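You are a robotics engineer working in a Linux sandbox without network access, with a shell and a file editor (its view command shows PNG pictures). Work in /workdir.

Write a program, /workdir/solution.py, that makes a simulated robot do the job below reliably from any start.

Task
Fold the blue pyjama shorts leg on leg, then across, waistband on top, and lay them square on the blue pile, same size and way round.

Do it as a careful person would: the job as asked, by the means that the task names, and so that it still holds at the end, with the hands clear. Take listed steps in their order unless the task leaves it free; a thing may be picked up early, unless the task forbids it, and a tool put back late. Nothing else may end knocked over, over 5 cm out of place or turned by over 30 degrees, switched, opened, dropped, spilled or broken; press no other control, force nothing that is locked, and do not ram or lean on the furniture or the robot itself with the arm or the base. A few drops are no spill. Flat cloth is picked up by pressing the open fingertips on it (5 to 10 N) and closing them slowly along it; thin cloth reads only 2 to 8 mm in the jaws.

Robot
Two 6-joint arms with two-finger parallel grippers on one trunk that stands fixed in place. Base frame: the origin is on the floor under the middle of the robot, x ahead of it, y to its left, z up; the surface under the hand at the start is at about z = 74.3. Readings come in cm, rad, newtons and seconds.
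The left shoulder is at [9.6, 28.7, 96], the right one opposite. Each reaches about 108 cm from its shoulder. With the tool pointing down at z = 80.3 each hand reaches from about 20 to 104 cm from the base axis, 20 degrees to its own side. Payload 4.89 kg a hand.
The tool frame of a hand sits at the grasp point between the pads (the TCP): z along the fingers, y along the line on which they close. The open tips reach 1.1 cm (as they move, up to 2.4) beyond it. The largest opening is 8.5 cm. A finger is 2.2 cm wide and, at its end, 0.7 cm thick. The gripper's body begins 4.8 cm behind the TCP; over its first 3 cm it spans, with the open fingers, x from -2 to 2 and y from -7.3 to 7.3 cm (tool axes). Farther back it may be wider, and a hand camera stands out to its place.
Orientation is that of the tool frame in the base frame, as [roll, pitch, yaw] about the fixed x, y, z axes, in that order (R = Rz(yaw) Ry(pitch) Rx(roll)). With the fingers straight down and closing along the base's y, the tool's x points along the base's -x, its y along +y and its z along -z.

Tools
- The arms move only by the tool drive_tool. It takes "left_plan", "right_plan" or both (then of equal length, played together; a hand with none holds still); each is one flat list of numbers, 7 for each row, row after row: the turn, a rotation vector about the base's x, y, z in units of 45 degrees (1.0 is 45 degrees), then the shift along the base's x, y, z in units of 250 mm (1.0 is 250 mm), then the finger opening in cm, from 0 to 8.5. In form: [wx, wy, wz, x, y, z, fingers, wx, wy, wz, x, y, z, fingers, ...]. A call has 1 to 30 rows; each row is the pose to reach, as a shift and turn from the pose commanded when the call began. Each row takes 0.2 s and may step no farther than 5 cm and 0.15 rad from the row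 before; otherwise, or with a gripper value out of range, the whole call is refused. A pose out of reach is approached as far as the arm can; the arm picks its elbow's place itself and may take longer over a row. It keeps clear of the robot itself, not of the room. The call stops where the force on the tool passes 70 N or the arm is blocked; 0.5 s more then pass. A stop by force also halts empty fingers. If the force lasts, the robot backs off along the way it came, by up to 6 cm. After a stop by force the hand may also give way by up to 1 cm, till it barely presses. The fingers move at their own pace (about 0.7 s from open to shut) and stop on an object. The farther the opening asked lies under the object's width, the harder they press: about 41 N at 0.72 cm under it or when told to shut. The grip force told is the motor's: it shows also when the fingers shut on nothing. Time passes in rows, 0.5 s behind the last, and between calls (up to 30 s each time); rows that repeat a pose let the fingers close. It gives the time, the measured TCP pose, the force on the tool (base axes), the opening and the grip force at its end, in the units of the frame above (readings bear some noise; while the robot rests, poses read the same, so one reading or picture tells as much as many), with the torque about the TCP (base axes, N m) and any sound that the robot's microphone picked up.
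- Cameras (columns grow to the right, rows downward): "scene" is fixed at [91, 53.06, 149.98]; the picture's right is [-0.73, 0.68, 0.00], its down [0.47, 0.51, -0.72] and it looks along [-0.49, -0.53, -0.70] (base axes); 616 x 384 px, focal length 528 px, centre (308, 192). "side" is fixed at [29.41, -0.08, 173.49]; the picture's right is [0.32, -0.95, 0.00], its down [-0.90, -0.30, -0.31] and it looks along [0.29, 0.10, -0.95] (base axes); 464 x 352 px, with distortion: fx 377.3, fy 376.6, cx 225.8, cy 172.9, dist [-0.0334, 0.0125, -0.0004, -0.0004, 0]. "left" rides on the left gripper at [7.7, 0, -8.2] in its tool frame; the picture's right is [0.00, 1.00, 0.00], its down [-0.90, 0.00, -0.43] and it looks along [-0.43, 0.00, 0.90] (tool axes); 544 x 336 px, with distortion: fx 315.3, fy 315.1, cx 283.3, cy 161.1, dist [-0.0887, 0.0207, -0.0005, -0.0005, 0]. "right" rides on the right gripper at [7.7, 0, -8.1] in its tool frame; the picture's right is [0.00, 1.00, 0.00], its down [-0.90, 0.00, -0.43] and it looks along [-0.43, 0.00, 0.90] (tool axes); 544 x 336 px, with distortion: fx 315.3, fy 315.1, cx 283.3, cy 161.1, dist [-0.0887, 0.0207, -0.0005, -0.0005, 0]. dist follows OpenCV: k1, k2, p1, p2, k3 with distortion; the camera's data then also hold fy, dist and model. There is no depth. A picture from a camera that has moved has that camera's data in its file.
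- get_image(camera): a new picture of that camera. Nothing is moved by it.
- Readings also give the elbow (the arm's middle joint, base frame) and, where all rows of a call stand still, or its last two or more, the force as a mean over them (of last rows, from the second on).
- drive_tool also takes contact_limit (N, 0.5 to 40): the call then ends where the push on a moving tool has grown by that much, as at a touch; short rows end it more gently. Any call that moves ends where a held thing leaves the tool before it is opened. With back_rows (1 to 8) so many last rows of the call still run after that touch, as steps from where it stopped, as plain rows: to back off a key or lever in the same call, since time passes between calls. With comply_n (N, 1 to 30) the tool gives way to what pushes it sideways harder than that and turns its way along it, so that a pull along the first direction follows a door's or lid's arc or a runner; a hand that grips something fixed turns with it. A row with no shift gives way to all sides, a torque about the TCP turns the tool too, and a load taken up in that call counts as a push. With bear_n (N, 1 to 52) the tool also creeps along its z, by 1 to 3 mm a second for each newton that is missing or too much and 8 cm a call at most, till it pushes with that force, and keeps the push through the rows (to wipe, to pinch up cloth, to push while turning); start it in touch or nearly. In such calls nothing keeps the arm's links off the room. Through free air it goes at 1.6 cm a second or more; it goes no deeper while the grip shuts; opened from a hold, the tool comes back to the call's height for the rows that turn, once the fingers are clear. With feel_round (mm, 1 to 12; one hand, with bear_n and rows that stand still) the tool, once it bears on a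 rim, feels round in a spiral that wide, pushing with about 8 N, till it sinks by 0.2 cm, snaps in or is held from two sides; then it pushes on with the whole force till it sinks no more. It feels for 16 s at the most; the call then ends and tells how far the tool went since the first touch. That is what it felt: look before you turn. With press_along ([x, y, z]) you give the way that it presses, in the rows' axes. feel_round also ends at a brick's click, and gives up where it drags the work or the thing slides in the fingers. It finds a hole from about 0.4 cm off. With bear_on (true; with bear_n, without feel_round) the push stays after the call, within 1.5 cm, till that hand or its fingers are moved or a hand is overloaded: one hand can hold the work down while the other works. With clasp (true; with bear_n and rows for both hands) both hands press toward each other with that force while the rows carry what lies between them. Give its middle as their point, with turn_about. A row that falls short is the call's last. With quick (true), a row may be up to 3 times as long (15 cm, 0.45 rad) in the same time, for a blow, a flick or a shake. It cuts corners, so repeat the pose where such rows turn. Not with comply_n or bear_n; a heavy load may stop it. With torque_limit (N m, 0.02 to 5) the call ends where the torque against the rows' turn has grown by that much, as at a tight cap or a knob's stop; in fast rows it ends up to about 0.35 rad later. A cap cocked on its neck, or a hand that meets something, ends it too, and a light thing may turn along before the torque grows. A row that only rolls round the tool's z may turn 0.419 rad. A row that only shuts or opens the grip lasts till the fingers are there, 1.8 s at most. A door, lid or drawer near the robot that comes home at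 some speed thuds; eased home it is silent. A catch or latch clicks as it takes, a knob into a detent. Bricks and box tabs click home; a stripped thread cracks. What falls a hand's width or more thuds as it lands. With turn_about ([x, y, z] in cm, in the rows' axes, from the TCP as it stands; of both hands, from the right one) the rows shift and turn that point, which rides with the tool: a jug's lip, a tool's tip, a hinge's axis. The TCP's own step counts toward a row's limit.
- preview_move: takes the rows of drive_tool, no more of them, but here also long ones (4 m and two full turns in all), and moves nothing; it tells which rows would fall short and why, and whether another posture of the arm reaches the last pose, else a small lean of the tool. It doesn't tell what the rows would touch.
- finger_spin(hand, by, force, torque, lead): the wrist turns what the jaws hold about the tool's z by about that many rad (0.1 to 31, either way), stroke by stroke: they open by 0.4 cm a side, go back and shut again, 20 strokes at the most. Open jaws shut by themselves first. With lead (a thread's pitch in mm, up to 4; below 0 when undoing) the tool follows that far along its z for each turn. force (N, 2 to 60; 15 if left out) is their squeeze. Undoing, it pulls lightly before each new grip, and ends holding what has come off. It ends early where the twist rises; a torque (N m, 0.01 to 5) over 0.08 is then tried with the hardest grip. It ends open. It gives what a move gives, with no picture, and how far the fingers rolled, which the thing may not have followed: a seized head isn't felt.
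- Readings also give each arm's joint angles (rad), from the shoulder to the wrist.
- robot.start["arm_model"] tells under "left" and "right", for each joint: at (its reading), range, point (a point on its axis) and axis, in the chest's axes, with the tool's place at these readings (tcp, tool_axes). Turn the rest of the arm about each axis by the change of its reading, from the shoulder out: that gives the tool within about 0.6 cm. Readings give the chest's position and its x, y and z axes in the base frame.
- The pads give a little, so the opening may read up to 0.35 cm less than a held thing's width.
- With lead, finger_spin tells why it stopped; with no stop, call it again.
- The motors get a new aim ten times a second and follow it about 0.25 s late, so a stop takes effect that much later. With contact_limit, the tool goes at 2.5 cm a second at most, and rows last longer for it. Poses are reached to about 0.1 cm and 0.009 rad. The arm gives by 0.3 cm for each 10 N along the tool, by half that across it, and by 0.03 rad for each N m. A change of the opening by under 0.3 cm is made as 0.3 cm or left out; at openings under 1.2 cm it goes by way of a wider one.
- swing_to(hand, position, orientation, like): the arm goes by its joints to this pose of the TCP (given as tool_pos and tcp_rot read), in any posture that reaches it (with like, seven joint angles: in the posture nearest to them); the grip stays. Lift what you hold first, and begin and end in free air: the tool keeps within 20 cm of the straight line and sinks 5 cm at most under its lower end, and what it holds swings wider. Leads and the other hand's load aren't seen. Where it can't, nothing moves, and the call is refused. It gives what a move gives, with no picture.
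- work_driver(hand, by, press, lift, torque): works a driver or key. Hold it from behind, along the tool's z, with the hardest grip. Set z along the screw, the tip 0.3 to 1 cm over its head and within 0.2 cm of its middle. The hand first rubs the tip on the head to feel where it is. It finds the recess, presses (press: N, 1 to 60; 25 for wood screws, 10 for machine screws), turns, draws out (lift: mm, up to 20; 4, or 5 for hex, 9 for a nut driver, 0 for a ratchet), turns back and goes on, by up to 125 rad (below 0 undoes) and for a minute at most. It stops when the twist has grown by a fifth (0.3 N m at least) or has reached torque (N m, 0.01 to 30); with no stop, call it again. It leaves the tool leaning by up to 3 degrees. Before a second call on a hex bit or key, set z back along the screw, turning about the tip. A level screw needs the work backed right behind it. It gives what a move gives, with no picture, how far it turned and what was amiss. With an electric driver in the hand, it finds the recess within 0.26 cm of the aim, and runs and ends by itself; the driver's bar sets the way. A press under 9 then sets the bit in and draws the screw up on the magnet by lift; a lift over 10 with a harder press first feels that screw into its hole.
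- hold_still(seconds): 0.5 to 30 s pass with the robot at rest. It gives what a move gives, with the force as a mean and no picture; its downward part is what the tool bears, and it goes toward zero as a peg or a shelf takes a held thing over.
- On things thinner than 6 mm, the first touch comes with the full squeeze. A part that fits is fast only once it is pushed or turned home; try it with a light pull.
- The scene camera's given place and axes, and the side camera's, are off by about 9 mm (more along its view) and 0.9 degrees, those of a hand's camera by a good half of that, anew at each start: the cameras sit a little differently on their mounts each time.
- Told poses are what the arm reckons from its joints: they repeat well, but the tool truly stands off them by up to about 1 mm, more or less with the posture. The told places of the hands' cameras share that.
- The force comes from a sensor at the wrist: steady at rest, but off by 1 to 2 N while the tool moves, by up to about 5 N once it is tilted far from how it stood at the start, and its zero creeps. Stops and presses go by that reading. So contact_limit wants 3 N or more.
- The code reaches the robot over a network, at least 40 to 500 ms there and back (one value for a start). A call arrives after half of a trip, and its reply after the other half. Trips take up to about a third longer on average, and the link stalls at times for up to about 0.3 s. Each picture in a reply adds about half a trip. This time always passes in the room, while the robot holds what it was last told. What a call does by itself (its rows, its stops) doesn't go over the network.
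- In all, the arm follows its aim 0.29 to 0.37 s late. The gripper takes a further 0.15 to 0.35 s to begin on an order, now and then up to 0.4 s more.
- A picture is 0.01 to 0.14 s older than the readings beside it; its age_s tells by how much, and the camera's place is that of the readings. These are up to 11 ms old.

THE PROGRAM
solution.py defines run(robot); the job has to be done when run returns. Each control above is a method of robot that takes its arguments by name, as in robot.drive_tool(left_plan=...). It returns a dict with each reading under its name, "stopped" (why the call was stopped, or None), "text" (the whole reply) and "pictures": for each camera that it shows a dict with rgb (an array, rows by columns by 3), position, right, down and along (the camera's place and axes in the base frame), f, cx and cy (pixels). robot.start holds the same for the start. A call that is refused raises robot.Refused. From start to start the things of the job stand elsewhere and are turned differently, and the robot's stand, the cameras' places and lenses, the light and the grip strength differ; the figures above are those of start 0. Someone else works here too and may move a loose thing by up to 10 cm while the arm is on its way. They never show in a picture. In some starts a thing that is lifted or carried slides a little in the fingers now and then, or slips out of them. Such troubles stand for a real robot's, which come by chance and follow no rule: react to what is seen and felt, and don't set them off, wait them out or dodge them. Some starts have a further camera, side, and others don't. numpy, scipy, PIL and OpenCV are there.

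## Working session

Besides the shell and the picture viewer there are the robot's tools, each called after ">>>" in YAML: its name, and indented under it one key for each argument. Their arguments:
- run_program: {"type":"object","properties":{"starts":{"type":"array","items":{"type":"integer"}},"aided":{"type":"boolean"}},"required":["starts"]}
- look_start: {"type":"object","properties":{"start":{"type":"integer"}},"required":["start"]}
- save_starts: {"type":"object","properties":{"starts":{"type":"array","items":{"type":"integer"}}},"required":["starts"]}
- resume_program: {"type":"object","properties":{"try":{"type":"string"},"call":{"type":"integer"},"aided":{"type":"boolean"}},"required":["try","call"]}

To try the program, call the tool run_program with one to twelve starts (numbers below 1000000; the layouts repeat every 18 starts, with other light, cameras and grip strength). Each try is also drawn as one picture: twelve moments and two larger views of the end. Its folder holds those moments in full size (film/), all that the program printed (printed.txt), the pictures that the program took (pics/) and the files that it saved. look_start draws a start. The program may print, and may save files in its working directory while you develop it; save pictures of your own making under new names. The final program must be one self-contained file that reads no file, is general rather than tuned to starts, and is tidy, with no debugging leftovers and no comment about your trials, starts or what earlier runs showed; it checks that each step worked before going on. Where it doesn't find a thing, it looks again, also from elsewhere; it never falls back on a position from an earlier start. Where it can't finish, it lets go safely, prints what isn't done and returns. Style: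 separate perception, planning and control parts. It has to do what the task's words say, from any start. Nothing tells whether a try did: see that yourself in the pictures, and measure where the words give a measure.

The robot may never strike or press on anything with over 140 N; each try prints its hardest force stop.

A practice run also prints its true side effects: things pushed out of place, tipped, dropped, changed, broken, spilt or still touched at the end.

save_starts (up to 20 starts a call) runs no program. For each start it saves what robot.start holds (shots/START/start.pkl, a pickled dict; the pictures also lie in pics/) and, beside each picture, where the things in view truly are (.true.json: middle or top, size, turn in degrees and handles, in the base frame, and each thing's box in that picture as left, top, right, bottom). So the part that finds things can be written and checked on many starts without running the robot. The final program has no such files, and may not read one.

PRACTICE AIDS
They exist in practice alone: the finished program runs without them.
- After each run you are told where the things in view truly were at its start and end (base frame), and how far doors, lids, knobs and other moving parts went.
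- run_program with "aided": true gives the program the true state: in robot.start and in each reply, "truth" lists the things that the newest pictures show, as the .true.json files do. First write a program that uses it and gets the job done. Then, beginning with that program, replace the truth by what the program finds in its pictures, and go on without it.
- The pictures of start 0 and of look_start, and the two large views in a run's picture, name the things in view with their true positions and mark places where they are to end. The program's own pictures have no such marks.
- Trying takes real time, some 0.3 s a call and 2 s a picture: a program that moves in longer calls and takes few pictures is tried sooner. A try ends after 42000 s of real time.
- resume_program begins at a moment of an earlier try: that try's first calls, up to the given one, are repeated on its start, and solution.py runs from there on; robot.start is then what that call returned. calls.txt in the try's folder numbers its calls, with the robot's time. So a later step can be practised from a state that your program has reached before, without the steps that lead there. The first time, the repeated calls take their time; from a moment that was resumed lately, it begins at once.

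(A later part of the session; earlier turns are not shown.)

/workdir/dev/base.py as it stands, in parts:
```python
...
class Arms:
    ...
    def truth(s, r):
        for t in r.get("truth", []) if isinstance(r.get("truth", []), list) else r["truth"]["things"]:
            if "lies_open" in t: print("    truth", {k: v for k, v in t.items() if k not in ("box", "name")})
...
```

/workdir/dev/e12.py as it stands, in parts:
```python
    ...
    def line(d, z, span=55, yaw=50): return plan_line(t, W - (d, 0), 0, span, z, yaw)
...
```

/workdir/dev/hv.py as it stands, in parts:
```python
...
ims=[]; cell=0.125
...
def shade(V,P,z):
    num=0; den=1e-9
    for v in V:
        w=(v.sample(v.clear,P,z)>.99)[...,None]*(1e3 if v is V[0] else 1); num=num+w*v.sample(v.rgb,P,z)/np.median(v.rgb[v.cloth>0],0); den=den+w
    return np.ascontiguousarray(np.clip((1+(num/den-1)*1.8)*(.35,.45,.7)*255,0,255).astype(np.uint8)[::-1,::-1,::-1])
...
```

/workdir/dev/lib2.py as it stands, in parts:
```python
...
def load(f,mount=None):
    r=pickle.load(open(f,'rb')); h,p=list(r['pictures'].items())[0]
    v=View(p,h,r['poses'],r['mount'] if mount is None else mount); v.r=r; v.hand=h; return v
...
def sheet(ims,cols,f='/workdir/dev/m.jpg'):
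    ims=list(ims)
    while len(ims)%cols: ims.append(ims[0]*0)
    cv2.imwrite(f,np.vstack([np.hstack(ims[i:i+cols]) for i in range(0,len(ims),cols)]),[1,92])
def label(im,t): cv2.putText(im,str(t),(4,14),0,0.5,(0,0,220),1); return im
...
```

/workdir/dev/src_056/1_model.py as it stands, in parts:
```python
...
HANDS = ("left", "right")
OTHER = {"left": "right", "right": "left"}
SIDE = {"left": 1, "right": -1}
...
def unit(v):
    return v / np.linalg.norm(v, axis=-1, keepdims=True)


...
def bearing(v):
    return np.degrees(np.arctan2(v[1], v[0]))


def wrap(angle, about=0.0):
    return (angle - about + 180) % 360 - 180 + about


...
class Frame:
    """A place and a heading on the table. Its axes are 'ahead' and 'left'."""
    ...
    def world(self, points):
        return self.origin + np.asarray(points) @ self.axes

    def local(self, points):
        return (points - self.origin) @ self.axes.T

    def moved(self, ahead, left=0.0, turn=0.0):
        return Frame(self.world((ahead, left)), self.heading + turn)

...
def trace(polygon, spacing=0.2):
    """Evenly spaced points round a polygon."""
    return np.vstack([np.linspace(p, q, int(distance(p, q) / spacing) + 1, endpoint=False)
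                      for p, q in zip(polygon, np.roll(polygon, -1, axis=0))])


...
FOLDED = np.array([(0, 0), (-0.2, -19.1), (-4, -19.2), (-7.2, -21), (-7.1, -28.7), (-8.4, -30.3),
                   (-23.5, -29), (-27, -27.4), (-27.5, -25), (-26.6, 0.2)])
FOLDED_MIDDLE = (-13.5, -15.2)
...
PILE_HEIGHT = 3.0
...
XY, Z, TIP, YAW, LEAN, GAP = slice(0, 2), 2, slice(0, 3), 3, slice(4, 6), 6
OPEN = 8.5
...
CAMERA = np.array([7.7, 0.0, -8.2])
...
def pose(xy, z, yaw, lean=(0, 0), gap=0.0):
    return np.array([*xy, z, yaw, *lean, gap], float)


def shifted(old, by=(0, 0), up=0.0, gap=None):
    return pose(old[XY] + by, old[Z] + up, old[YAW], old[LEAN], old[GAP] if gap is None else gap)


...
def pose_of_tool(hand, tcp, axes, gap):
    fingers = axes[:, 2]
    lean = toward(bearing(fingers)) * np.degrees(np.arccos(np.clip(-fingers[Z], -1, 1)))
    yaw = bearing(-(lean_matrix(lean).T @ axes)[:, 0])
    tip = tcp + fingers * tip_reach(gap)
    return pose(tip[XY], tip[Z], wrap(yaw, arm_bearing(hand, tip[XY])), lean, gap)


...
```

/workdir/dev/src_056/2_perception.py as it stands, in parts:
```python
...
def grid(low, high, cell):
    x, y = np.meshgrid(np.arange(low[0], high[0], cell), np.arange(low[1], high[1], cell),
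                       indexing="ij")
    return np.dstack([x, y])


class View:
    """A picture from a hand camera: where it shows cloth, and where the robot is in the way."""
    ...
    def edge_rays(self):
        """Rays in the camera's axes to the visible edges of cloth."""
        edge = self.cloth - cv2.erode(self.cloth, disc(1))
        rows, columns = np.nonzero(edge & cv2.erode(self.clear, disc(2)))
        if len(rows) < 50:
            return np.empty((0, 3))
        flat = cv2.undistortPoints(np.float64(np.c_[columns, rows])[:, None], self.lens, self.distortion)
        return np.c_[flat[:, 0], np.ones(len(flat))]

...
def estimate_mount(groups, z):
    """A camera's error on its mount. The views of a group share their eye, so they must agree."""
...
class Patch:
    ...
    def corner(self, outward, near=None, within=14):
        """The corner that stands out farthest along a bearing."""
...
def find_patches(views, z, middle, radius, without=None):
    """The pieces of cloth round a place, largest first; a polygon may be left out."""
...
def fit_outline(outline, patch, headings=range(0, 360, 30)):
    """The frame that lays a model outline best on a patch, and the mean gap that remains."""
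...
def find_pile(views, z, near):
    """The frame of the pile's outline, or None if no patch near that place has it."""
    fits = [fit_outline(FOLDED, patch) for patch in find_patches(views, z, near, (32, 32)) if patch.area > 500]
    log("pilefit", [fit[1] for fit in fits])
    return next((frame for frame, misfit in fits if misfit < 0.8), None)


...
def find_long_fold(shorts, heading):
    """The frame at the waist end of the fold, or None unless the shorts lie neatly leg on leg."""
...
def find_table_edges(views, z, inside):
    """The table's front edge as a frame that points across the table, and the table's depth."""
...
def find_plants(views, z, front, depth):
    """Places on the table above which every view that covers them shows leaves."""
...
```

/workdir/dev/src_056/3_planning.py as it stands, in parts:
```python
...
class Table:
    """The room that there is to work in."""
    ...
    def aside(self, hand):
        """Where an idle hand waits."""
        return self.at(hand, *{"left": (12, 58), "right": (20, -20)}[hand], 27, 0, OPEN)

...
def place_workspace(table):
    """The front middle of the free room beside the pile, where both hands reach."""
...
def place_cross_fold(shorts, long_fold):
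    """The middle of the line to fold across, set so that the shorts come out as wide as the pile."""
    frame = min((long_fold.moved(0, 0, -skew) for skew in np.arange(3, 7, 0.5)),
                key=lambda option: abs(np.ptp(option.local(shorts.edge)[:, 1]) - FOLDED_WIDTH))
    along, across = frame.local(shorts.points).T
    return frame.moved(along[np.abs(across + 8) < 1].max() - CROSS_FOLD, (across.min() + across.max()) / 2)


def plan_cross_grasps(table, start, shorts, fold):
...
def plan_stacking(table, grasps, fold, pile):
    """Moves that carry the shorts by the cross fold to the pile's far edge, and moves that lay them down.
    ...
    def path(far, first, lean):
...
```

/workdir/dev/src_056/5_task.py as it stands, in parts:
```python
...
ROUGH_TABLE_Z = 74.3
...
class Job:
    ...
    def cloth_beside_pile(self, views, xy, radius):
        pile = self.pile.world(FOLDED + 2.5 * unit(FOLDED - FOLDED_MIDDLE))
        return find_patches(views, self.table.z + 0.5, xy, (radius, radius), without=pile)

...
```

View /workdir/runs/056_start1133/film.png

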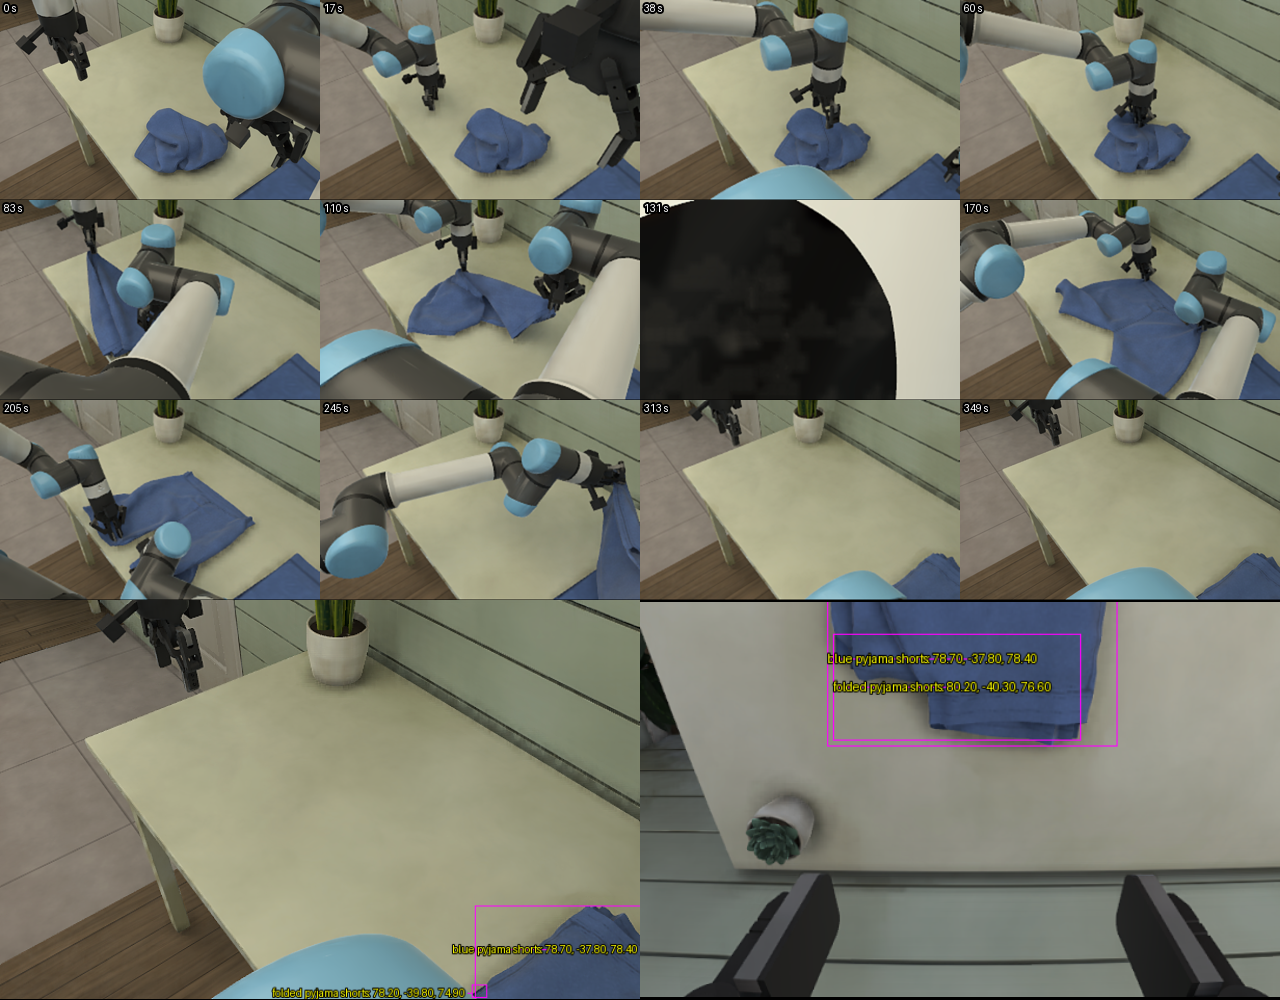

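```bash
cd /workdir/dev; cat > pv.py <<'EOF'
# pv.py run starts cols [cell]: zoomed end views from pics/ alone (tidy program)
from hv import *
import json
from PIL import Image
s25=np.radians(25.6); CAM=np.column_stack([(0,1,0),(-np.cos(s25),0,-np.sin(s25)),(-np.sin(s25),0,np.cos(s25))])
def pics(run,s,hand): return sorted(glob.glob(f'/workdir/runs/{run}_start{s}/pics/*_{hand}.png'),key=lambda f:int(os.path.basename(f).split('_')[0]))[1:]
def pose_at(f,hand):
    p=json.load(open(f[:-3]+'json')); A=Rotation.from_matrix(np.column_stack([p[k] for k in('right','down','along')])@CAM.T).as_matrix()
    return pose_of_tool(hand,np.array(p['position'])-A@CAMERA,A,OPEN)
def pview(f,hand,mount,other=None):
    p=json.load(open(f[:-3]+'json')); p['rgb']=np.array(Image.open(f).convert('RGB'))
    o=pose_at(other,OTHER[hand]) if other else pose((20,90*SIDE[OTHER[hand]]),100,0,gap=OPEN)
    return View(p,hand,{hand:pose_at(f,hand),OTHER[hand]:o},mount)
def calibrated(run,s,z,hand='right'):
    c=f'/tmp/cal_{run}_{s}_{hand}.pkl'
    if not os.path.exists(c):
        V=[pview(f,hand,np.zeros(6),o) for f,o in zip(pics(run,s,hand)[3:9],pics(run,s,OTHER[hand])[3:9])]
        m=estimate_mount([V[:4],V[4:]],z+PILE_HEIGHT)
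        pickle.dump((m,find_pile(V[:4],z+PILE_HEIGHT,T[s]['pile'][:2]) if hand=='right' else None),open(c,'wb'))
    return pickle.load(open(c,'rb'))
T={}
for l in open('/workdir/dev/truth.txt'):
    n=[float(x) for x in re.findall(r'-?\d+\.?\d*',l)]
    T[str(int(n[0]))]=dict(mid=np.array(n[1:4]),own=np.reshape(n[4:16],(4,3)),neck=np.array(n[16:19]),pile=np.array(n[19:22]),yaw=n[22])
if __name__=='__main__':
    cell=float(sys.argv[4]) if sys.argv[4:] else 0.0625; ims=[]
    for s in starts:
        t=T[s]; z=t['pile'][2]-2.45; m,pile=calibrated(run,s,z)
        tp=Frame(t['pile'][:2],t['yaw']+90).moved(13.45,15.5)
        print(s,'pile err',tp.local(pile.world((-13.45,-15.5))).round(1)-(-13.45,-15.5),round(wrap(pile.heading-tp.heading),1),'own',pile.local(t['own'][:,:2]).round(1).tolist(),'neck',pile.local(t['neck'][:2]).round(1),'z',(t['own'][:,2]-z).round(1))
        v=pview(pics(run,s,'right')[-2],'right',m)
        hi=np.array((4,4)); o=shade([v],pile.world(grid((-31,-34),hi,cell)),z+4.6); px=lambda q:np.int32((hi-np.array(q))/cell)[...,::-1]
        for q in trace(FOLDED,1.0): cv2.circle(o,tuple(map(int,px(q))),1,(0,0,255),-1)
        for a in (-3,-9,-17,-24):
            for b in (*range(-3,3),*range(-32,-26)): cv2.line(o,tuple(map(int,px((a,b)))),tuple(map(int,px((a-(.7 if b%5==0 else .3),b)))),(0,255,255),1)
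        ims.append(label(o,s))
    sheet(ims,cols)
EOF
cat > truth.txt <<'EOF'
1116 [53.6, -23.4, 78.4] [[55.9, -40.6, 78.1], [53.2, -41.0, 78.0], [66.5, -32.0, 79.6], [67.6, -30.0, 77.8]] [71.0, -13.9, 78.8] [54.6, -26.2, 76.7] -105
1117 [58.5, -28.4, 78.8] [[61.9, -45.2, 78.9], [57.6, -44.9, 78.7], [69.3, -38.7, 80.1], [70.0, -37.8, 77.8]] [77.0, -22.4, 78.4] [59.5, -31.2, 76.9] -112
1119 [65.6, -37.1, 78.0] [[73.1, -50.6, 77.9], [72.6, -53.6, 78.6], [79.4, -42.6, 78.7], [80.9, -39.8, 77.3]] [79.4, -23.5, 78.7] [67.3, -39.3, 76.3] -88
1120 [80.0, -28.8, 78.2] [[90.1, -41.6, 77.5], [87.2, -41.8, 77.4], [95.1, -31.4, 79.0], [95.8, -25.5, 78.2]] [91.1, -14.9, 78.7] [81.9, -30.1, 76.4] -74
1121 [65.2, -31.7, 77.5] [[74.7, -44.0, 77.1], [74.6, -47.3, 77.6], [80.2, -34.8, 77.6], [80.6, -31.2, 76.7]] [77.4, -16.5, 78.2] [67.3, -33.5, 75.8] -79
1123 [43.2, -27.1, 78.7] [[47.6, -44.1, 79.0], [48.0, -44.7, 78.3], [55.5, -34.0, 78.9], [57.6, -31.3, 77.8]] [58.0, -15.4, 79.4] [45.1, -29.6, 76.9] -98
1125 [69.0, -28.5, 77.3] [[78.3, -41.8, 77.3], [76.7, -44.2, 76.9], [84.6, -28.8, 78.0], [85.0, -29.1, 76.4]] [80.8, -14.4, 77.1] [71.1, -30.6, 75.5] -79
1126 [57.1, -30.0, 77.6] [[61.0, -48.1, 78.6], [59.4, -47.3, 76.9], [68.9, -38.3, 78.6], [71.4, -36.3, 77.2]] [73.9, -20.6, 78.5] [58.5, -32.2, 75.9] -102
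1128 [79.4, -29.5, 77.8] [[87.1, -45.2, 77.9], [86.5, -46.4, 77.5], [94.1, -33.4, 78.8], [94.9, -31.0, 76.9]] [93.1, -14.8, 78.2] [81.1, -31.4, 76.0] -84
1130 [60.9, -37.0, 78.1] [[74.5, -47.7, 77.7], [74.6, -50.0, 78.0], [75.8, -34.3, 80.1], [75.8, -32.6, 77.8]] [66.9, -18.5, 78.5] [63.7, -37.6, 76.4] -60
1132 [69.9, -3.1, 77.7] [[72.5, -17.9, 77.4], [72.1, -20.3, 77.9], [81.8, -11.6, 77.6], [84.1, -9.8, 77.0]] [86.9, 5.5, 78.4] [70.8, -6.1, 76.0] -104
1133 [78.7, -37.8, 78.4] [[84.0, -52.6, 77.5], [80.4, -51.8, 77.5], [91.7, -45.5, 78.6], [92.3, -42.8, 77.5]] [95.2, -29.8, 77.8] [80.2, -40.3, 76.6] -98
EOF
time python pv.py 056 all 4 0.09
```

```text
1116 pile err [0.25 0.1 ] 0.2 own [[-8.8, -29.2], [-11.3, -30.2], [-0.8, -18.2], [-0.2, -15.9]] neck [-1.   0.5] z [3.8 3.8 5.3 3.5]
1117 pile err [-0.15  0.  ] -0.0 own [[-5.8, -27.6], [-9.9, -28.9], [-1.4, -18.8], [-1.1, -17.7]] neck [-0.4 -0.8] z [4.5 4.2 5.6 3.3]
1119 pile err [0.05 0.  ] -0.3 own [[-8.1, -26.9], [-8.6, -29.9], [-1.5, -19.1], [0.1, -16.4]] neck [-1. -0.] z [4.1 4.8 4.9 3.5]
1120 pile err [ 0.05 -0.1 ] -1.0 own [[-8.5, -28.6], [-11.4, -28.0], [-1.1, -20.0], [1.1, -14.5]] neck [-0.6 -3.1] z [3.5 3.5 5.  4.2]
1121 pile err [-0.05 -0.2 ] -0.7 own [[-8.0, -27.0], [-8.7, -30.2], [-0.9, -18.9], [0.1, -15.5]] neck [-0.4 -0.4] z [3.8 4.2 4.2 3.4]
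1123 pile err [0.15 0.  ] -0.4 own [[-9.0, -29.5], [-8.5, -30.0], [-2.7, -18.3], [-1.0, -15.3]] neck [-2.9  0.4] z [4.5 3.8 4.5 3.3]
1125 pile err [-0.05 -0.1 ] 0.6 own [[-8.6, -27.8], [-10.7, -29.8], [0.2, -16.3], [0.5, -16.7]] neck [-0.7 -1.4] z [4.2 3.9 5.  3.4]
1126 pile err [0.25 0.1 ] -0.1 own [[-7.9, -30.6], [-9.6, -30.2], [-2.2, -19.4], [-0.2, -16.9]] neck [-1. -1.] z [5.1 3.5 5.1 3.8]
1128 pile err [-0.05  0.  ] -0.7 own [[-8.7, -29.8], [-9.4, -31.0], [-0.7, -18.7], [0.3, -16.4]] neck [ 0.  -0.1] z [4.4 4.  5.2 3.4]
1130 pile err [-0.05  0.  ] -0.2 own [[-9.0, -29.6], [-10.1, -31.7], [-1.2, -18.7], [-0.4, -17.2]] neck [-1.1 -0.5] z [3.8 4.  6.1 3.8]
1132 pile err [-0.05  0.1 ] -0.1 own [[-8.9, -26.6], [-8.7, -29.1], [-1.4, -18.3], [0.4, -16.0]] neck [-0.6 -0.4] z [3.9 4.4 4.  3.5]
1133 pile err [ 0.05 -0.1 ] -0.3 own [[-8.0, -27.0], [-11.7, -26.7], [-1.4, -18.9], [-1.2, -16.1]] neck [-0.2 -2.8] z [3.4 3.4 4.5 3.4]
real	0m6.862s
user	0m6.109s
sys	0m0.613s
```

View /workdir/dev/m.jpg

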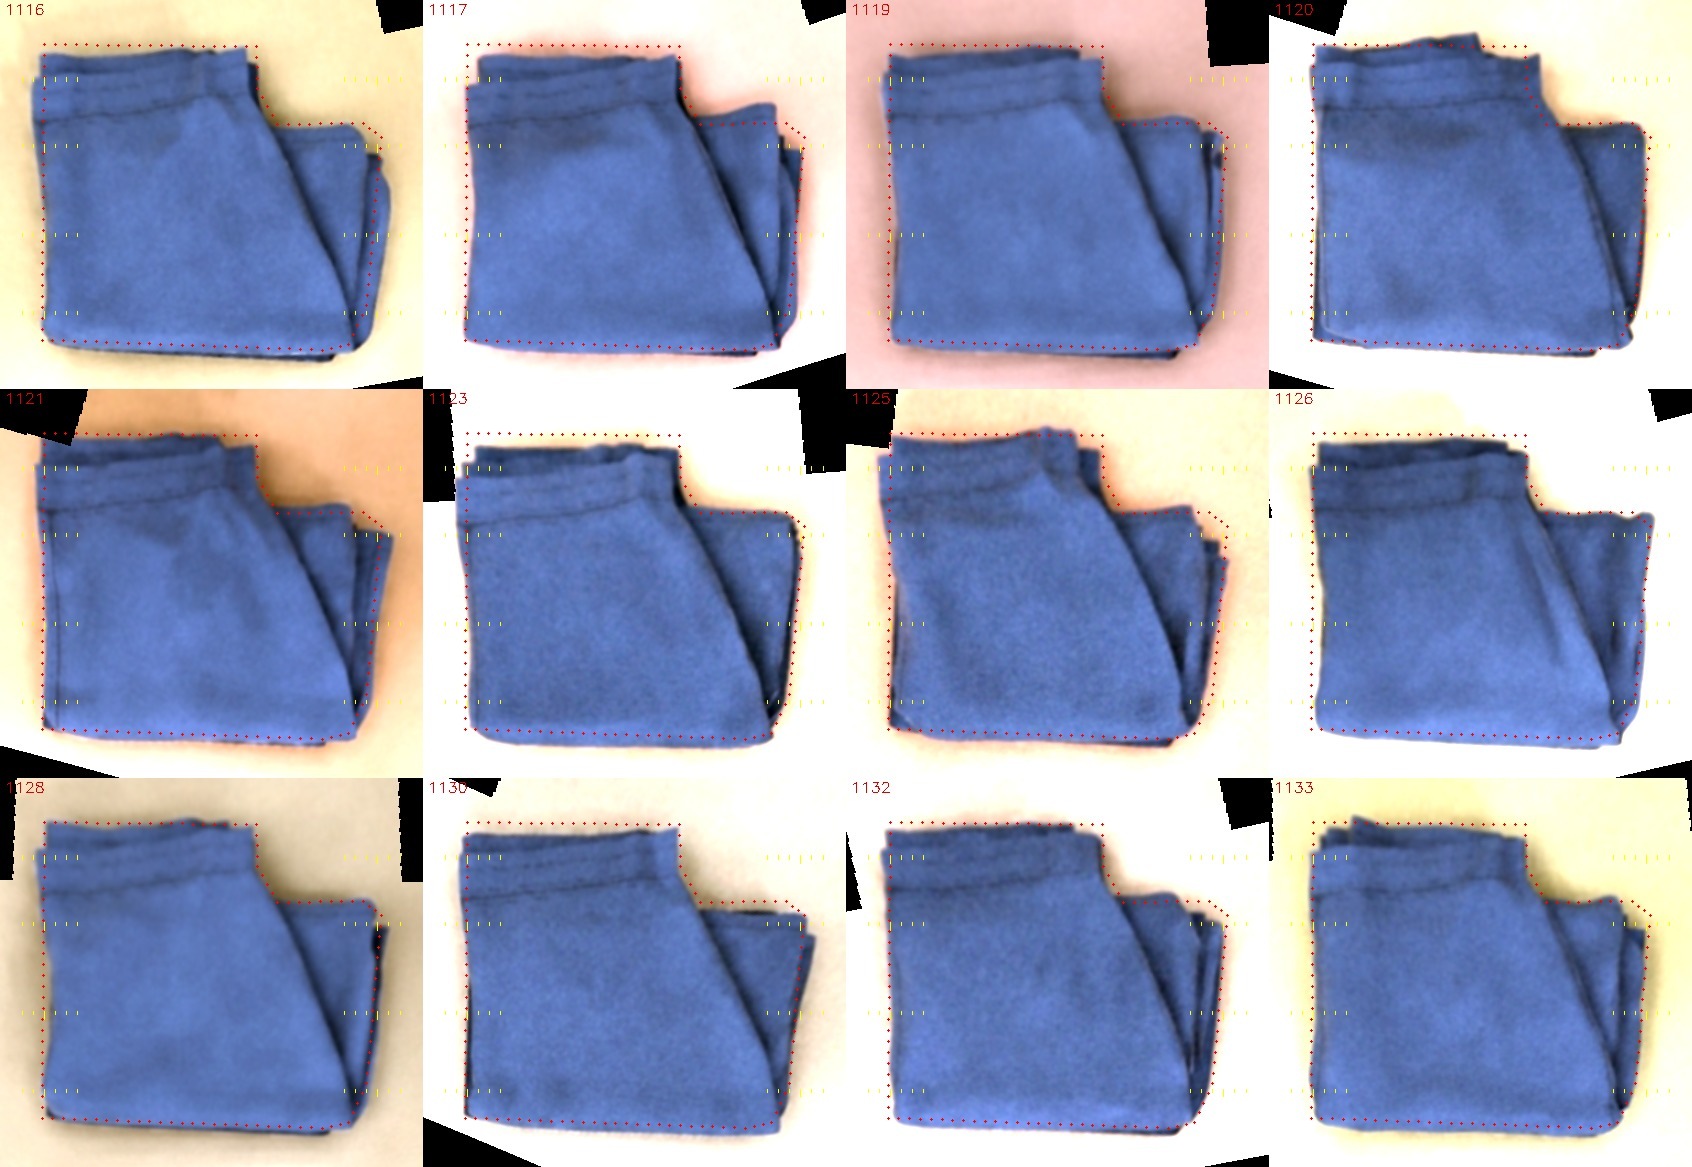

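```bash
cd /workdir/dev; python pv.py 056 1133,1123,1120,1130 2 0.055
```

```text
1133 pile err [ 0.05 -0.1 ] -0.3 own [[-8.0, -27.0], [-11.7, -26.7], [-1.4, -18.9], [-1.2, -16.1]] neck [-0.2 -2.8] z [3.4 3.4 4.5 3.4]
1123 pile err [0.15 0.  ] -0.4 own [[-9.0, -29.5], [-8.5, -30.0], [-2.7, -18.3], [-1.0, -15.3]] neck [-2.9  0.4] z [4.5 3.8 4.5 3.3]
1120 pile err [ 0.05 -0.1 ] -1.0 own [[-8.5, -28.6], [-11.4, -28.0], [-1.1, -20.0], [1.1, -14.5]] neck [-0.6 -3.1] z [3.5 3.5 5.  4.2]
1130 pile err [-0.05  0.  ] -0.2 own [[-9.0, -29.6], [-10.1, -31.7], [-1.2, -18.7], [-0.4, -17.2]] neck [-1.1 -0.5] z [3.8 4.  6.1 3.8]
```

View /workdir/dev/m.jpg

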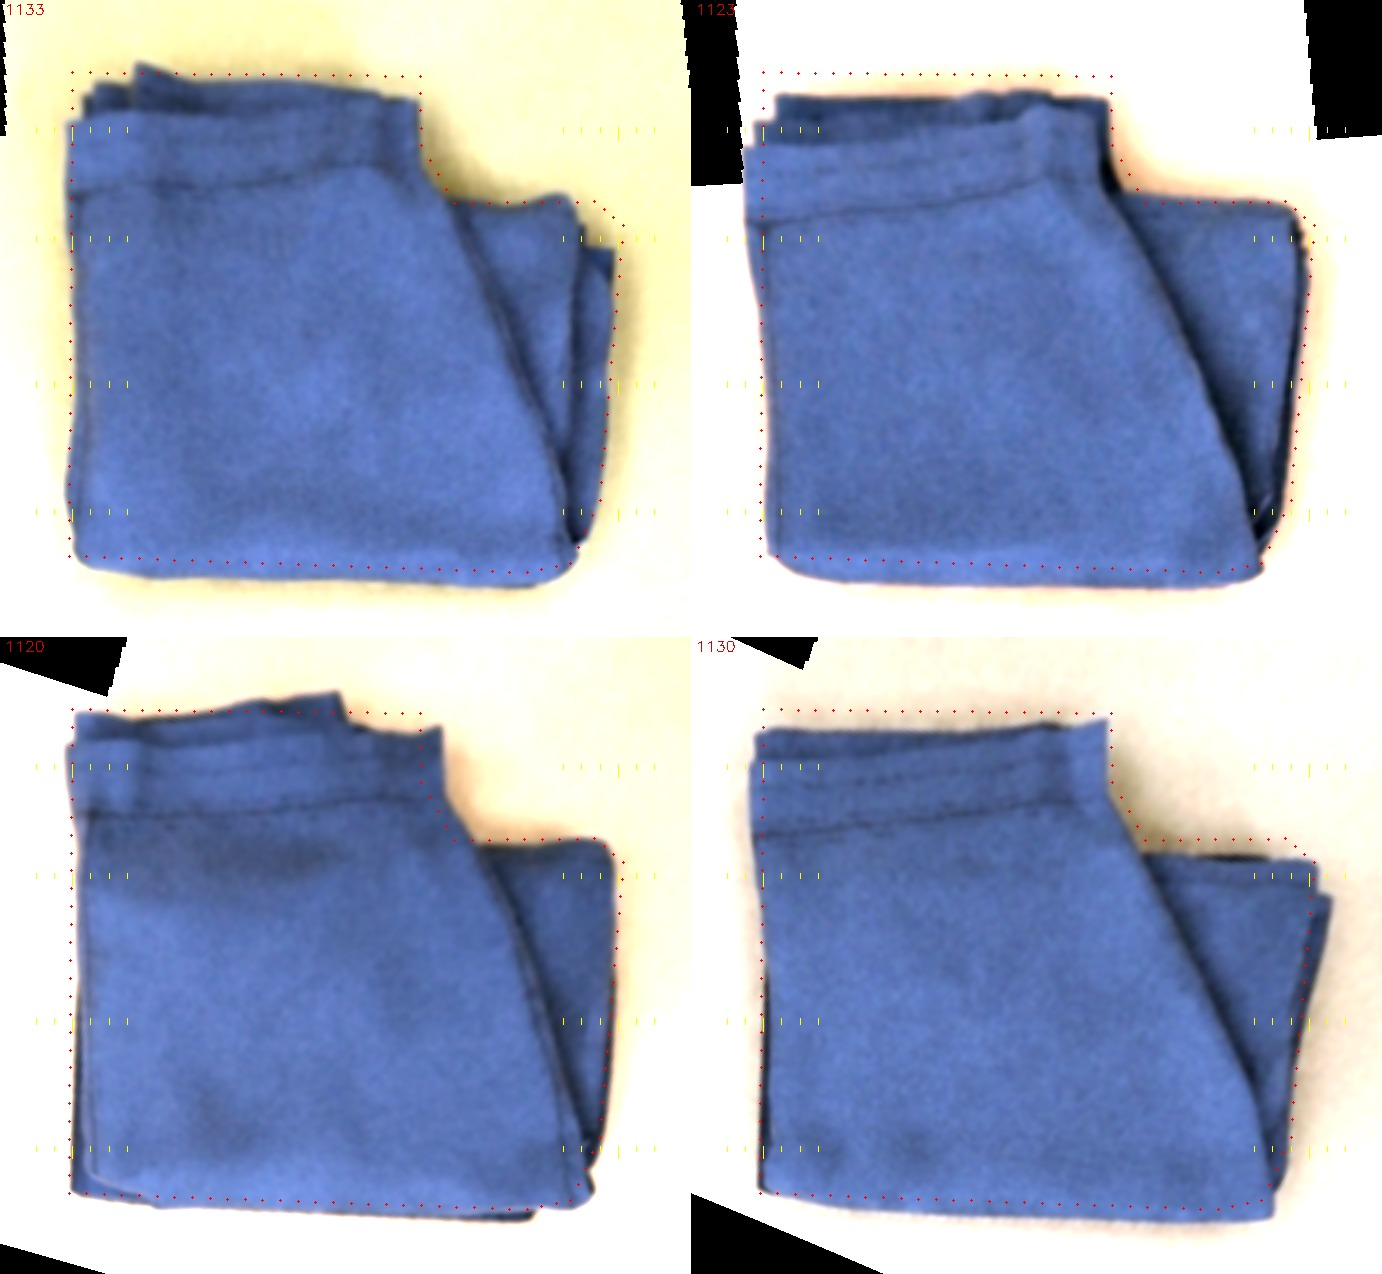

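```bash
cd /workdir/dev; cat > qv.py <<'EOF'
# qv.py run starts cols [k]: k-th last left-camera picture, ortho, with halved measures
from pv import *
ks=[int(k) for k in sys.argv[4].split(',')] if sys.argv[4:] else [1]; ims=[]; cell=.14 if ks==[1] else .16
for s in starts:
    z=T[s]['pile'][2]-2.45; _,pile=calibrated(run,s,z); m,_=calibrated(run,s,z,'left')
    for k in ks:
        v=pview(pics(run,s,'left')[-k],'left',m)
        p=find_patches([v],z+.5,v.eye[:2],(70,70),without=pile.world(FOLDED+2.5*unit(FOLDED-FOLDED_MIDDLE)))[0]
        if k==1:
            lf=next(filter(None,(find_long_fold(p,h) for h in (0,15,30,-10))),None); f=place_cross_fold(p,lf)
            t=f'{s} sk{lf.heading-f.heading:.1f} w{np.ptp(lf.local(p.edge)[:,1]):.1f}/{np.ptp(f.local(p.edge)[:,1]):.1f} t{wrap(pile.heading-f.heading):.0f}'
            print(t,pile.local(T[s]['own'][:2,:2])[:,1].round(1))
        else: f=Frame(p.middle,0); t=f'{s} -{k}'
        hi=np.array((30,18)) if ks==[1] else np.array((32,34))
        ims.append(label(shade([v],f.world(grid((-25,-18) if ks==[1] else -hi,hi,cell)),z+.6),t))
sheet(ims,cols)
EOF
python qv.py 056 all 6
```

```text
1116 sk4.5 w29.7/32.6 t-8 [-29.2 -30.2]
1117 sk6.5 w29.2/31.9 t-13 [-27.6 -28.9]
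1119 sk6.5 w28.9/32.2 t1 [-26.9 -29.9]Traceback (most recent call last):
  File "/workdir/dev/qv.py", line 10, in <module>
    lf=next(filter(None,(find_long_fold(p,h) for h in (0,15,30,-10))),None); f=place_cross_fold(p,lf)
                                                                               ~~~~~~~~~~~~~~~~^^^^^^
  File "<string>", line 872, in place_cross_fold
  File "<string>", line 872, in <genexpr>
AttributeError: 'NoneType' object has no attribute 'moved'
```

View /workdir/dev/m.jpg

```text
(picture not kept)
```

```bash
cd /workdir/dev; python - <<'EOF'
s=open('qv.py').read()
s=s.replace("lf=next(filter(None,(find_long_fold(p,h) for h in (0,15,30,-10))),None); f=place_cross_fold(p,lf)",
"a,b=(p.corner(10+u).tip for u in (45,135)); lf=Frame(a,bearing(a-b)); lib2.log=lambda *a:print(*a,end=' '); find_long_fold(p,10); lib2.log=log; f=place_cross_fold(p,lf)")
s=s.replace("print(t,","print(p.whole,t,")
open('qv.py','w').write(s)
EOF
python qv.py 056 all 6; for s in 1120 1133 1128; do ls ../runs/056_start$s/pics | grep png | tail -n +23 | tr '\n' ' ' | sed 's/.png//g'; echo; done
```

```text
# halved 1223 46.8 # -0.7 19.2 29.7 0.06 True 1116 sk4.5 w29.7/32.5 t-8 [-29.2 -30.2]
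# halved 1194 45.8 # -0.9 18.7 29.2 0.08 True 1117 sk6.5 w29.2/31.8 t-13 [-27.6 -28.9]
# halved 1192 46.7 # -0.6 19.1 28.8 0.09 True 1119 sk6.5 w28.8/32.0 t1 [-26.9 -29.9]
# halved 680 22.8 False 1120 sk6.5 w29.0/32.4 t2 [-28.6 -28. ]
# halved 1220 46.7 # -0.8 19.4 28.6 0.06 True 1121 sk6.0 w28.6/32.5 t10 [-27.  -30.2]
# halved 1196 46.0 # -0.6 19.0 28.6 0.06 True 1123 sk6.5 w28.6/32.5 t-0 [-29.5 -30. ]
# halved 1167 45.6 # -0.3 18.1 29.1 0.09 True 1125 sk5.5 w29.1/32.6 t12 [-27.8 -29.8]
# halved 1157 47.0 # -0.4 18.6 28.5 0.09 True 1126 sk6.5 w28.5/32.1 t-7 [-30.6 -30.2]
# halved 1184 46.4 # -0.5 18.8 29.0 0.08 True 1128 sk5.5 w29.0/32.5 t-2 [-29.8 -31. ]
# halved 1197 46.0 # -0.5 19.6 28.7 0.04 True 1130 sk6.0 w28.7/32.5 t27 [-29.6 -31.7]
# halved 1173 45.0 # -0.5 19.1 28.8 0.04 True 1132 sk6.0 w28.8/32.7 t-16 [-26.6 -29.1]
# halved 1185 45.0 # -0.5 18.6 28.6 0.06 True 1133 sk6.5 w28.6/31.6 t-9 [-27.  -26.7]
045_left 062_right 065_right 087_left 089_left 109_left 112_left 114_left 116_left 117_right 137_left 151_left 170_right 173_left 175_left 228_right 230_right 
045_left 063_right 066_right 087_left 089_left 109_left 111_left 113_left 116_left 117_right 137_left 152_left 174_right 177_left 227_right 230_right 
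045_left 060_right 063_right 085_left 087_left 107_left 110_left 112_left 114_left 115_right 135_left 149_left 172_right 174_left 224_right 226_right 
```

View /workdir/dev/m.jpg

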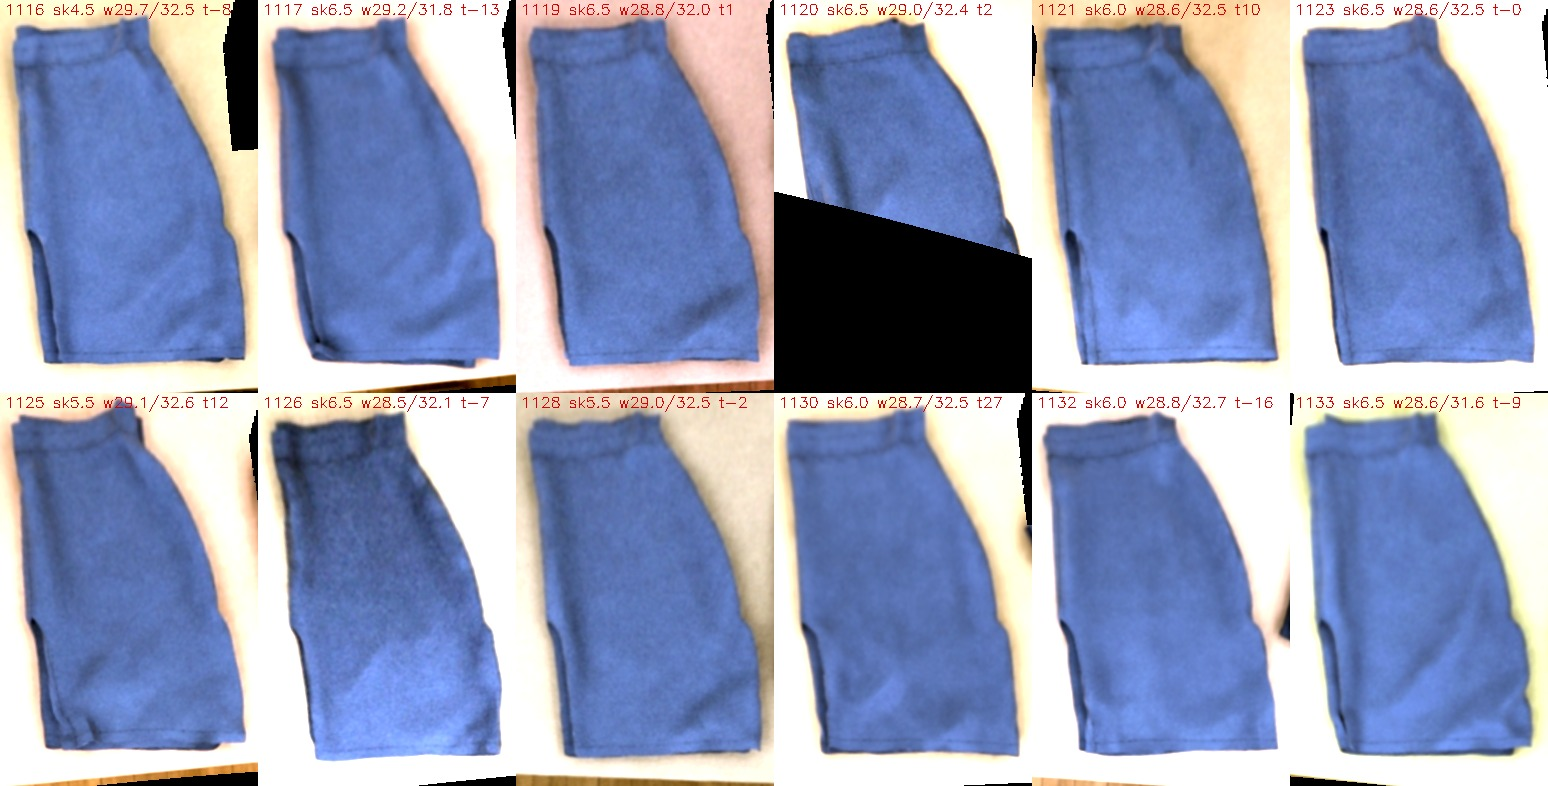

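```bash
cd /workdir/dev; cat mkr.py; echo ------; cat e23.py; echo ------; cat > rj.py <<'EOF'
# rebuild Job state from pics/ of a tidy run
from pv import *
def rebuild(run,s):
    z=ROUGH_TABLE_Z; P={h:pics(run,s,h) for h in HANDS}
    views=[pview(P[h][i],h,np.zeros(6),P[OTHER[h]][i]) for i in range(3) for h in HANDS]
    pile,heap=sorted(find_patches(views[2:],z+2,(70,0),(55,85))[:2],key=lambda p:fit_outline(FOLDED,p)[1])
    front,depth=find_table_edges(views[2:],z,(pile.middle+heap.middle)/2); front.origin=front.world((0,front.local(pile.edge)[:,1].max()))
    j=Job.__new__(Job); j.table=Table(T[s]['pile'][2]-2.45,front,depth,find_plants(views,z,front,depth))
    j.mount={h:calibrated(run,s,j.table.z,h)[0] for h in HANDS}; j.pile=calibrated(run,s,j.table.z)[1]; j.near=place_workspace(j.table)
    n=lambda f:int(os.path.basename(f).split('_')[0])
    F=[f for f in P['left'] if n(f)>n(P['right'][-3])]; V=[pview(f,'left',j.mount['left']) for f in F]
    j.shorts=j.cloth_beside_pile(V,V[0].eye[:2],70)[0]; j.lf=find_long_fold(j.shorts,10); j.fold=place_cross_fold(j.shorts,j.lf)
    j.start={'left':pose_at(F[-1],'left'),'right':j.table.aside('right')}
    return j
if __name__=='__main__':
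  for s in starts:
    j=rebuild(run,s); hover,g=plan_cross_grasps(j.table,j.start,j.shorts,j.fold); carry,lay=plan_stacking(j.table,{h:shifted(p,gap=0) for h,p in g.items()},j.fold,j.pile)
    print(s,int(s)%18,'top',[np.r_[j.pile.local(p[XY]),p[Z]-j.table.z].round(1) for p in lay[0].values()],'touch',[np.r_[j.pile.local(p[XY])].round(1) for p in lay[1].values()],'lean',[np.hypot(*p[LEAN]).round() for p in lay[1].values()],'twist',[round(wrap(2*(p[YAW]-j.fold.heading+90))/2) for p in g.values()],j.pile.local(T[s]['own'][:2,:2])[:,1].round(1))
EOF
python rj.py 056 all 1 | sed 's/array//g; s/np.float64//g'; sed -n 175,200p ../runs/056_start1133/calls.txt | tr '\n' ';'
```

```text
# mkr.py run start exp.py ['extra code'] -> solution.py that restores the survey of that try (for resume_program)
from lib2 import *
run,s=sys.argv[1:3]; d=f'/workdir/runs/{run}_start{s}'
l=[l for l in open(d+'/log.txt') if re.match(r'\d\d\.\d+ Frame',l)]
n=[float(x) for x in re.findall(r'-?\d+\.?\d*',l[0].replace('float64',''))]
m={h:pickle.load(open(sorted(glob.glob(d+f'/r*_{h}_*.pkl'))[-1],'rb'))['mount'].tolist() for h in HANDS}
src=''.join(open(f).read() for f in sorted(glob.glob('/workdir/dev/src/[1-5]*.py')))
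open('/workdir/solution.py','w').write(src+open('/workdir/dev/tail.py').read()+f'STATE={(n,m)}\n'+'''
def restore(spy):
    j = spy.job = Job(spy); a = j.arms; n, m = STATE
    if "left_tool_pos" not in a.reading: a.reading = spy.r.hold_still(seconds=0.5)
    j.table = Table(n[0], Frame(np.array(n[1:3]), n[3]), n[4], np.array([n[6:8] + 8 * toward(q) for q in range(0, 360, 20)])); j.pile = Frame(np.array(n[8:10]), n[10])
    j.near = place_workspace(j.table); j.seen_at = j.near.world((22, 0)); j.layings = 1
    log(j.table.z, j.table.front, j.table.depth, len(j.table.plants), j.table.plants.mean(0), j.pile)
    for h in HANDS:
        a.mount[h] = np.array(m[h]); w = a.thickness(h); a.gap[h] = 0.0 if w < 1.3 else min(w, OPEN)
        if EMPTY < w < 1.3: a.holding.add(h)
    return j
'''+open('/workdir/dev/'+sys.argv[3]).read()+'\n'.join(sys.argv[4:])+'\n')
------
def go(spy):
    j = restore(spy); arms = j.arms; table = j.table; spy.tag = "st"
    def tell(what):
        spy.get_image("scene"); t = spy.truth; l, r = (p[XY] for p in arms.poses.values())
        f = Frame((l + r) / 2, bearing(l - r) - 90) if what[0] != "E" else j.pile
        q = lambda P: [[*f.local(np.array(p[:2])).round(1).tolist(), round(p[2] - table.z, 1)] for p in P]
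        log("#", what, "own", q(t["own_corners"]), "neck", q([t["neck"]]), "C", q(t["corners"]) if what[0] == "E" else "")
    tell("pinched")
    carry, lay = plan_stacking(table, arms.poses, FOLD, j.pile)
    carry, lay = vary(j, carry, lay)
    arms.move(*carry, step=3.5); tell("carried")
    if STEPS:
        for n, m in enumerate(lay): arms.move(m, step=3); tell(f"lay{n}")
    else: arms.move(*lay, step=3); tell("laid")
    arms.release(dict.fromkeys(HANDS, j.pile.heading + 180), gap=2.5); tell("E")
def vary(j, carry, lay): return carry, lay
STEPS = True
STEPS = False
TILT = dict(left=0, right=0); APART = 0; TURN = 0; LEFT = 0
def vary(j, carry, lay):
    ax = j.pile.axes; pivot = j.pile.moved(-24, -15.2); to = pivot.moved(0, LEFT, TURN)
    def f(m):
        return {h: pose(to.world(pivot.local(p[XY] + SIDE[h] * APART / 2 * ax[1])), p[Z], p[YAW] + TURN, p[LEAN] + SIDE[h] * TILT[h] * ax[1]) for h, p in m.items()}
    carry, lay = [f(m) for m in carry], [f(m) for m in lay]
    log("# margin", j.table.margin(j.arms.poses, carry + lay).round(1))
    return carry, lay
------
1116 0 top [([ 4.3, -2.9, 25.5]), ([  3.7, -25.3,  25.5])] touch [([ 0.3, -2.8]), ([ -0.3, -25.2])] lean [(41.0), (41.0)] twist [0, 0] [-29.2 -30.2]
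1117 1 top [([ 4.3, -3.1, 25.5]), ([  3.7, -25.3,  25.5])] touch [([ 0.3, -3. ]), ([ -0.3, -25.2])] lean [(41.0), (41.0)] twist [0, 0] [-27.6 -28.9]
1119 3 top [([ 4.3, -3.1, 25.5]), ([  3.7, -25.4,  25.5])] touch [([ 0.3, -3. ]), ([ -0.3, -25.3])] lean [(41.0), (41.0)] twist [0, 0] [-26.9 -29.9]
1120 4 top [([ 4.3, -3.8, 25.5]), ([  3.7, -25.5,  25.5])] touch [([ 0.3, -3.7]), ([ -0.3, -25.4])] lean [(47.0), (41.0)] twist [0, 0] [-28.6 -28. ]
1121 5 top [([ 4.3, -3.1, 25.5]), ([  3.7, -25.8,  25.5])] touch [([ 0.3, -3. ]), ([ -0.3, -25.7])] lean [(41.0), (41.0)] twist [0, 0] [-27.  -30.2]
1123 7 top [([ 4.3, -3.1, 25.5]), ([  3.8, -24.7,  25.5])] touch [([ 0.3, -3. ]), ([ -0.2, -24.6])] lean [(41.0), (41.0)] twist [0, 0] [-29.5 -30. ]
1125 9 top [([ 4.3, -3.2, 25.5]), ([  3.7, -25.2,  25.5])] touch [([ 0.3, -3.1]), ([ -0.3, -25.1])] lean [(41.0), (41.0)] twist [0, 0] [-27.8 -29.8]
1126 10 top [([ 4.3, -4. , 25.5]), ([  3.7, -25.6,  25.5])] touch [([ 0.3, -3.9]), ([ -0.3, -25.5])] lean [(41.0), (41.0)] twist [0, 0] [-30.6 -30.2]
1128 12 top [([ 4.3, -3.7, 25.5]), ([  3.7, -25.5,  25.5])] touch [([ 0.3, -3.6]), ([ -0.3, -25.4])] lean [(53.0), (41.0)] twist [0, 0] [-29.8 -31. ]
1130 14 top [([ 4.3, -3.2, 25.5]), ([  3.7, -25.1,  25.5])] touch [([ 0.3, -3.1]), ([ -0.3, -25. ])] lean [(41.0), (41.0)] twist [0, 0] [-29.6 -31.7]
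1132 16 top [([ 4.3, -3.2, 25.5]), ([  3.8, -24.9,  25.5])] touch [([ 0.3, -3.1]), ([ -0.2, -24.8])] lean [(41.0), (41.0)] twist [0, 0] [-26.6 -29.1]
1133 17 top [([-3.7,  0.1, 24.3]), ([ -1.6, -21.5,  26.7])] touch [([-4.7, -0.5]), ([ -3.1, -22.1])] lean [(71.0), (41.0)] twist [0, 0] [-27.  -26.7]
175 325.2 s drive_tool;176 326.1 s drive_tool;177 327.3 s drive_tool;178 328.9 s drive_tool;179 330.2 s drive_tool;180 331.8 s drive_tool;181 332.7 s drive_tool;182 333.9 s drive_tool;183 335.4 s drive_tool;184 336.8 s drive_tool;185 338.4 s drive_tool;186 339.5 s drive_tool;187 341.1 s drive_tool;188 342.4 s drive_tool;189 344.0 s drive_tool;190 345.1 s drive_tool;191 347.5 s drive_tool;192 347.6 s get_image;193 349.1 s drive_tool;194 349.2 s get_image;
```

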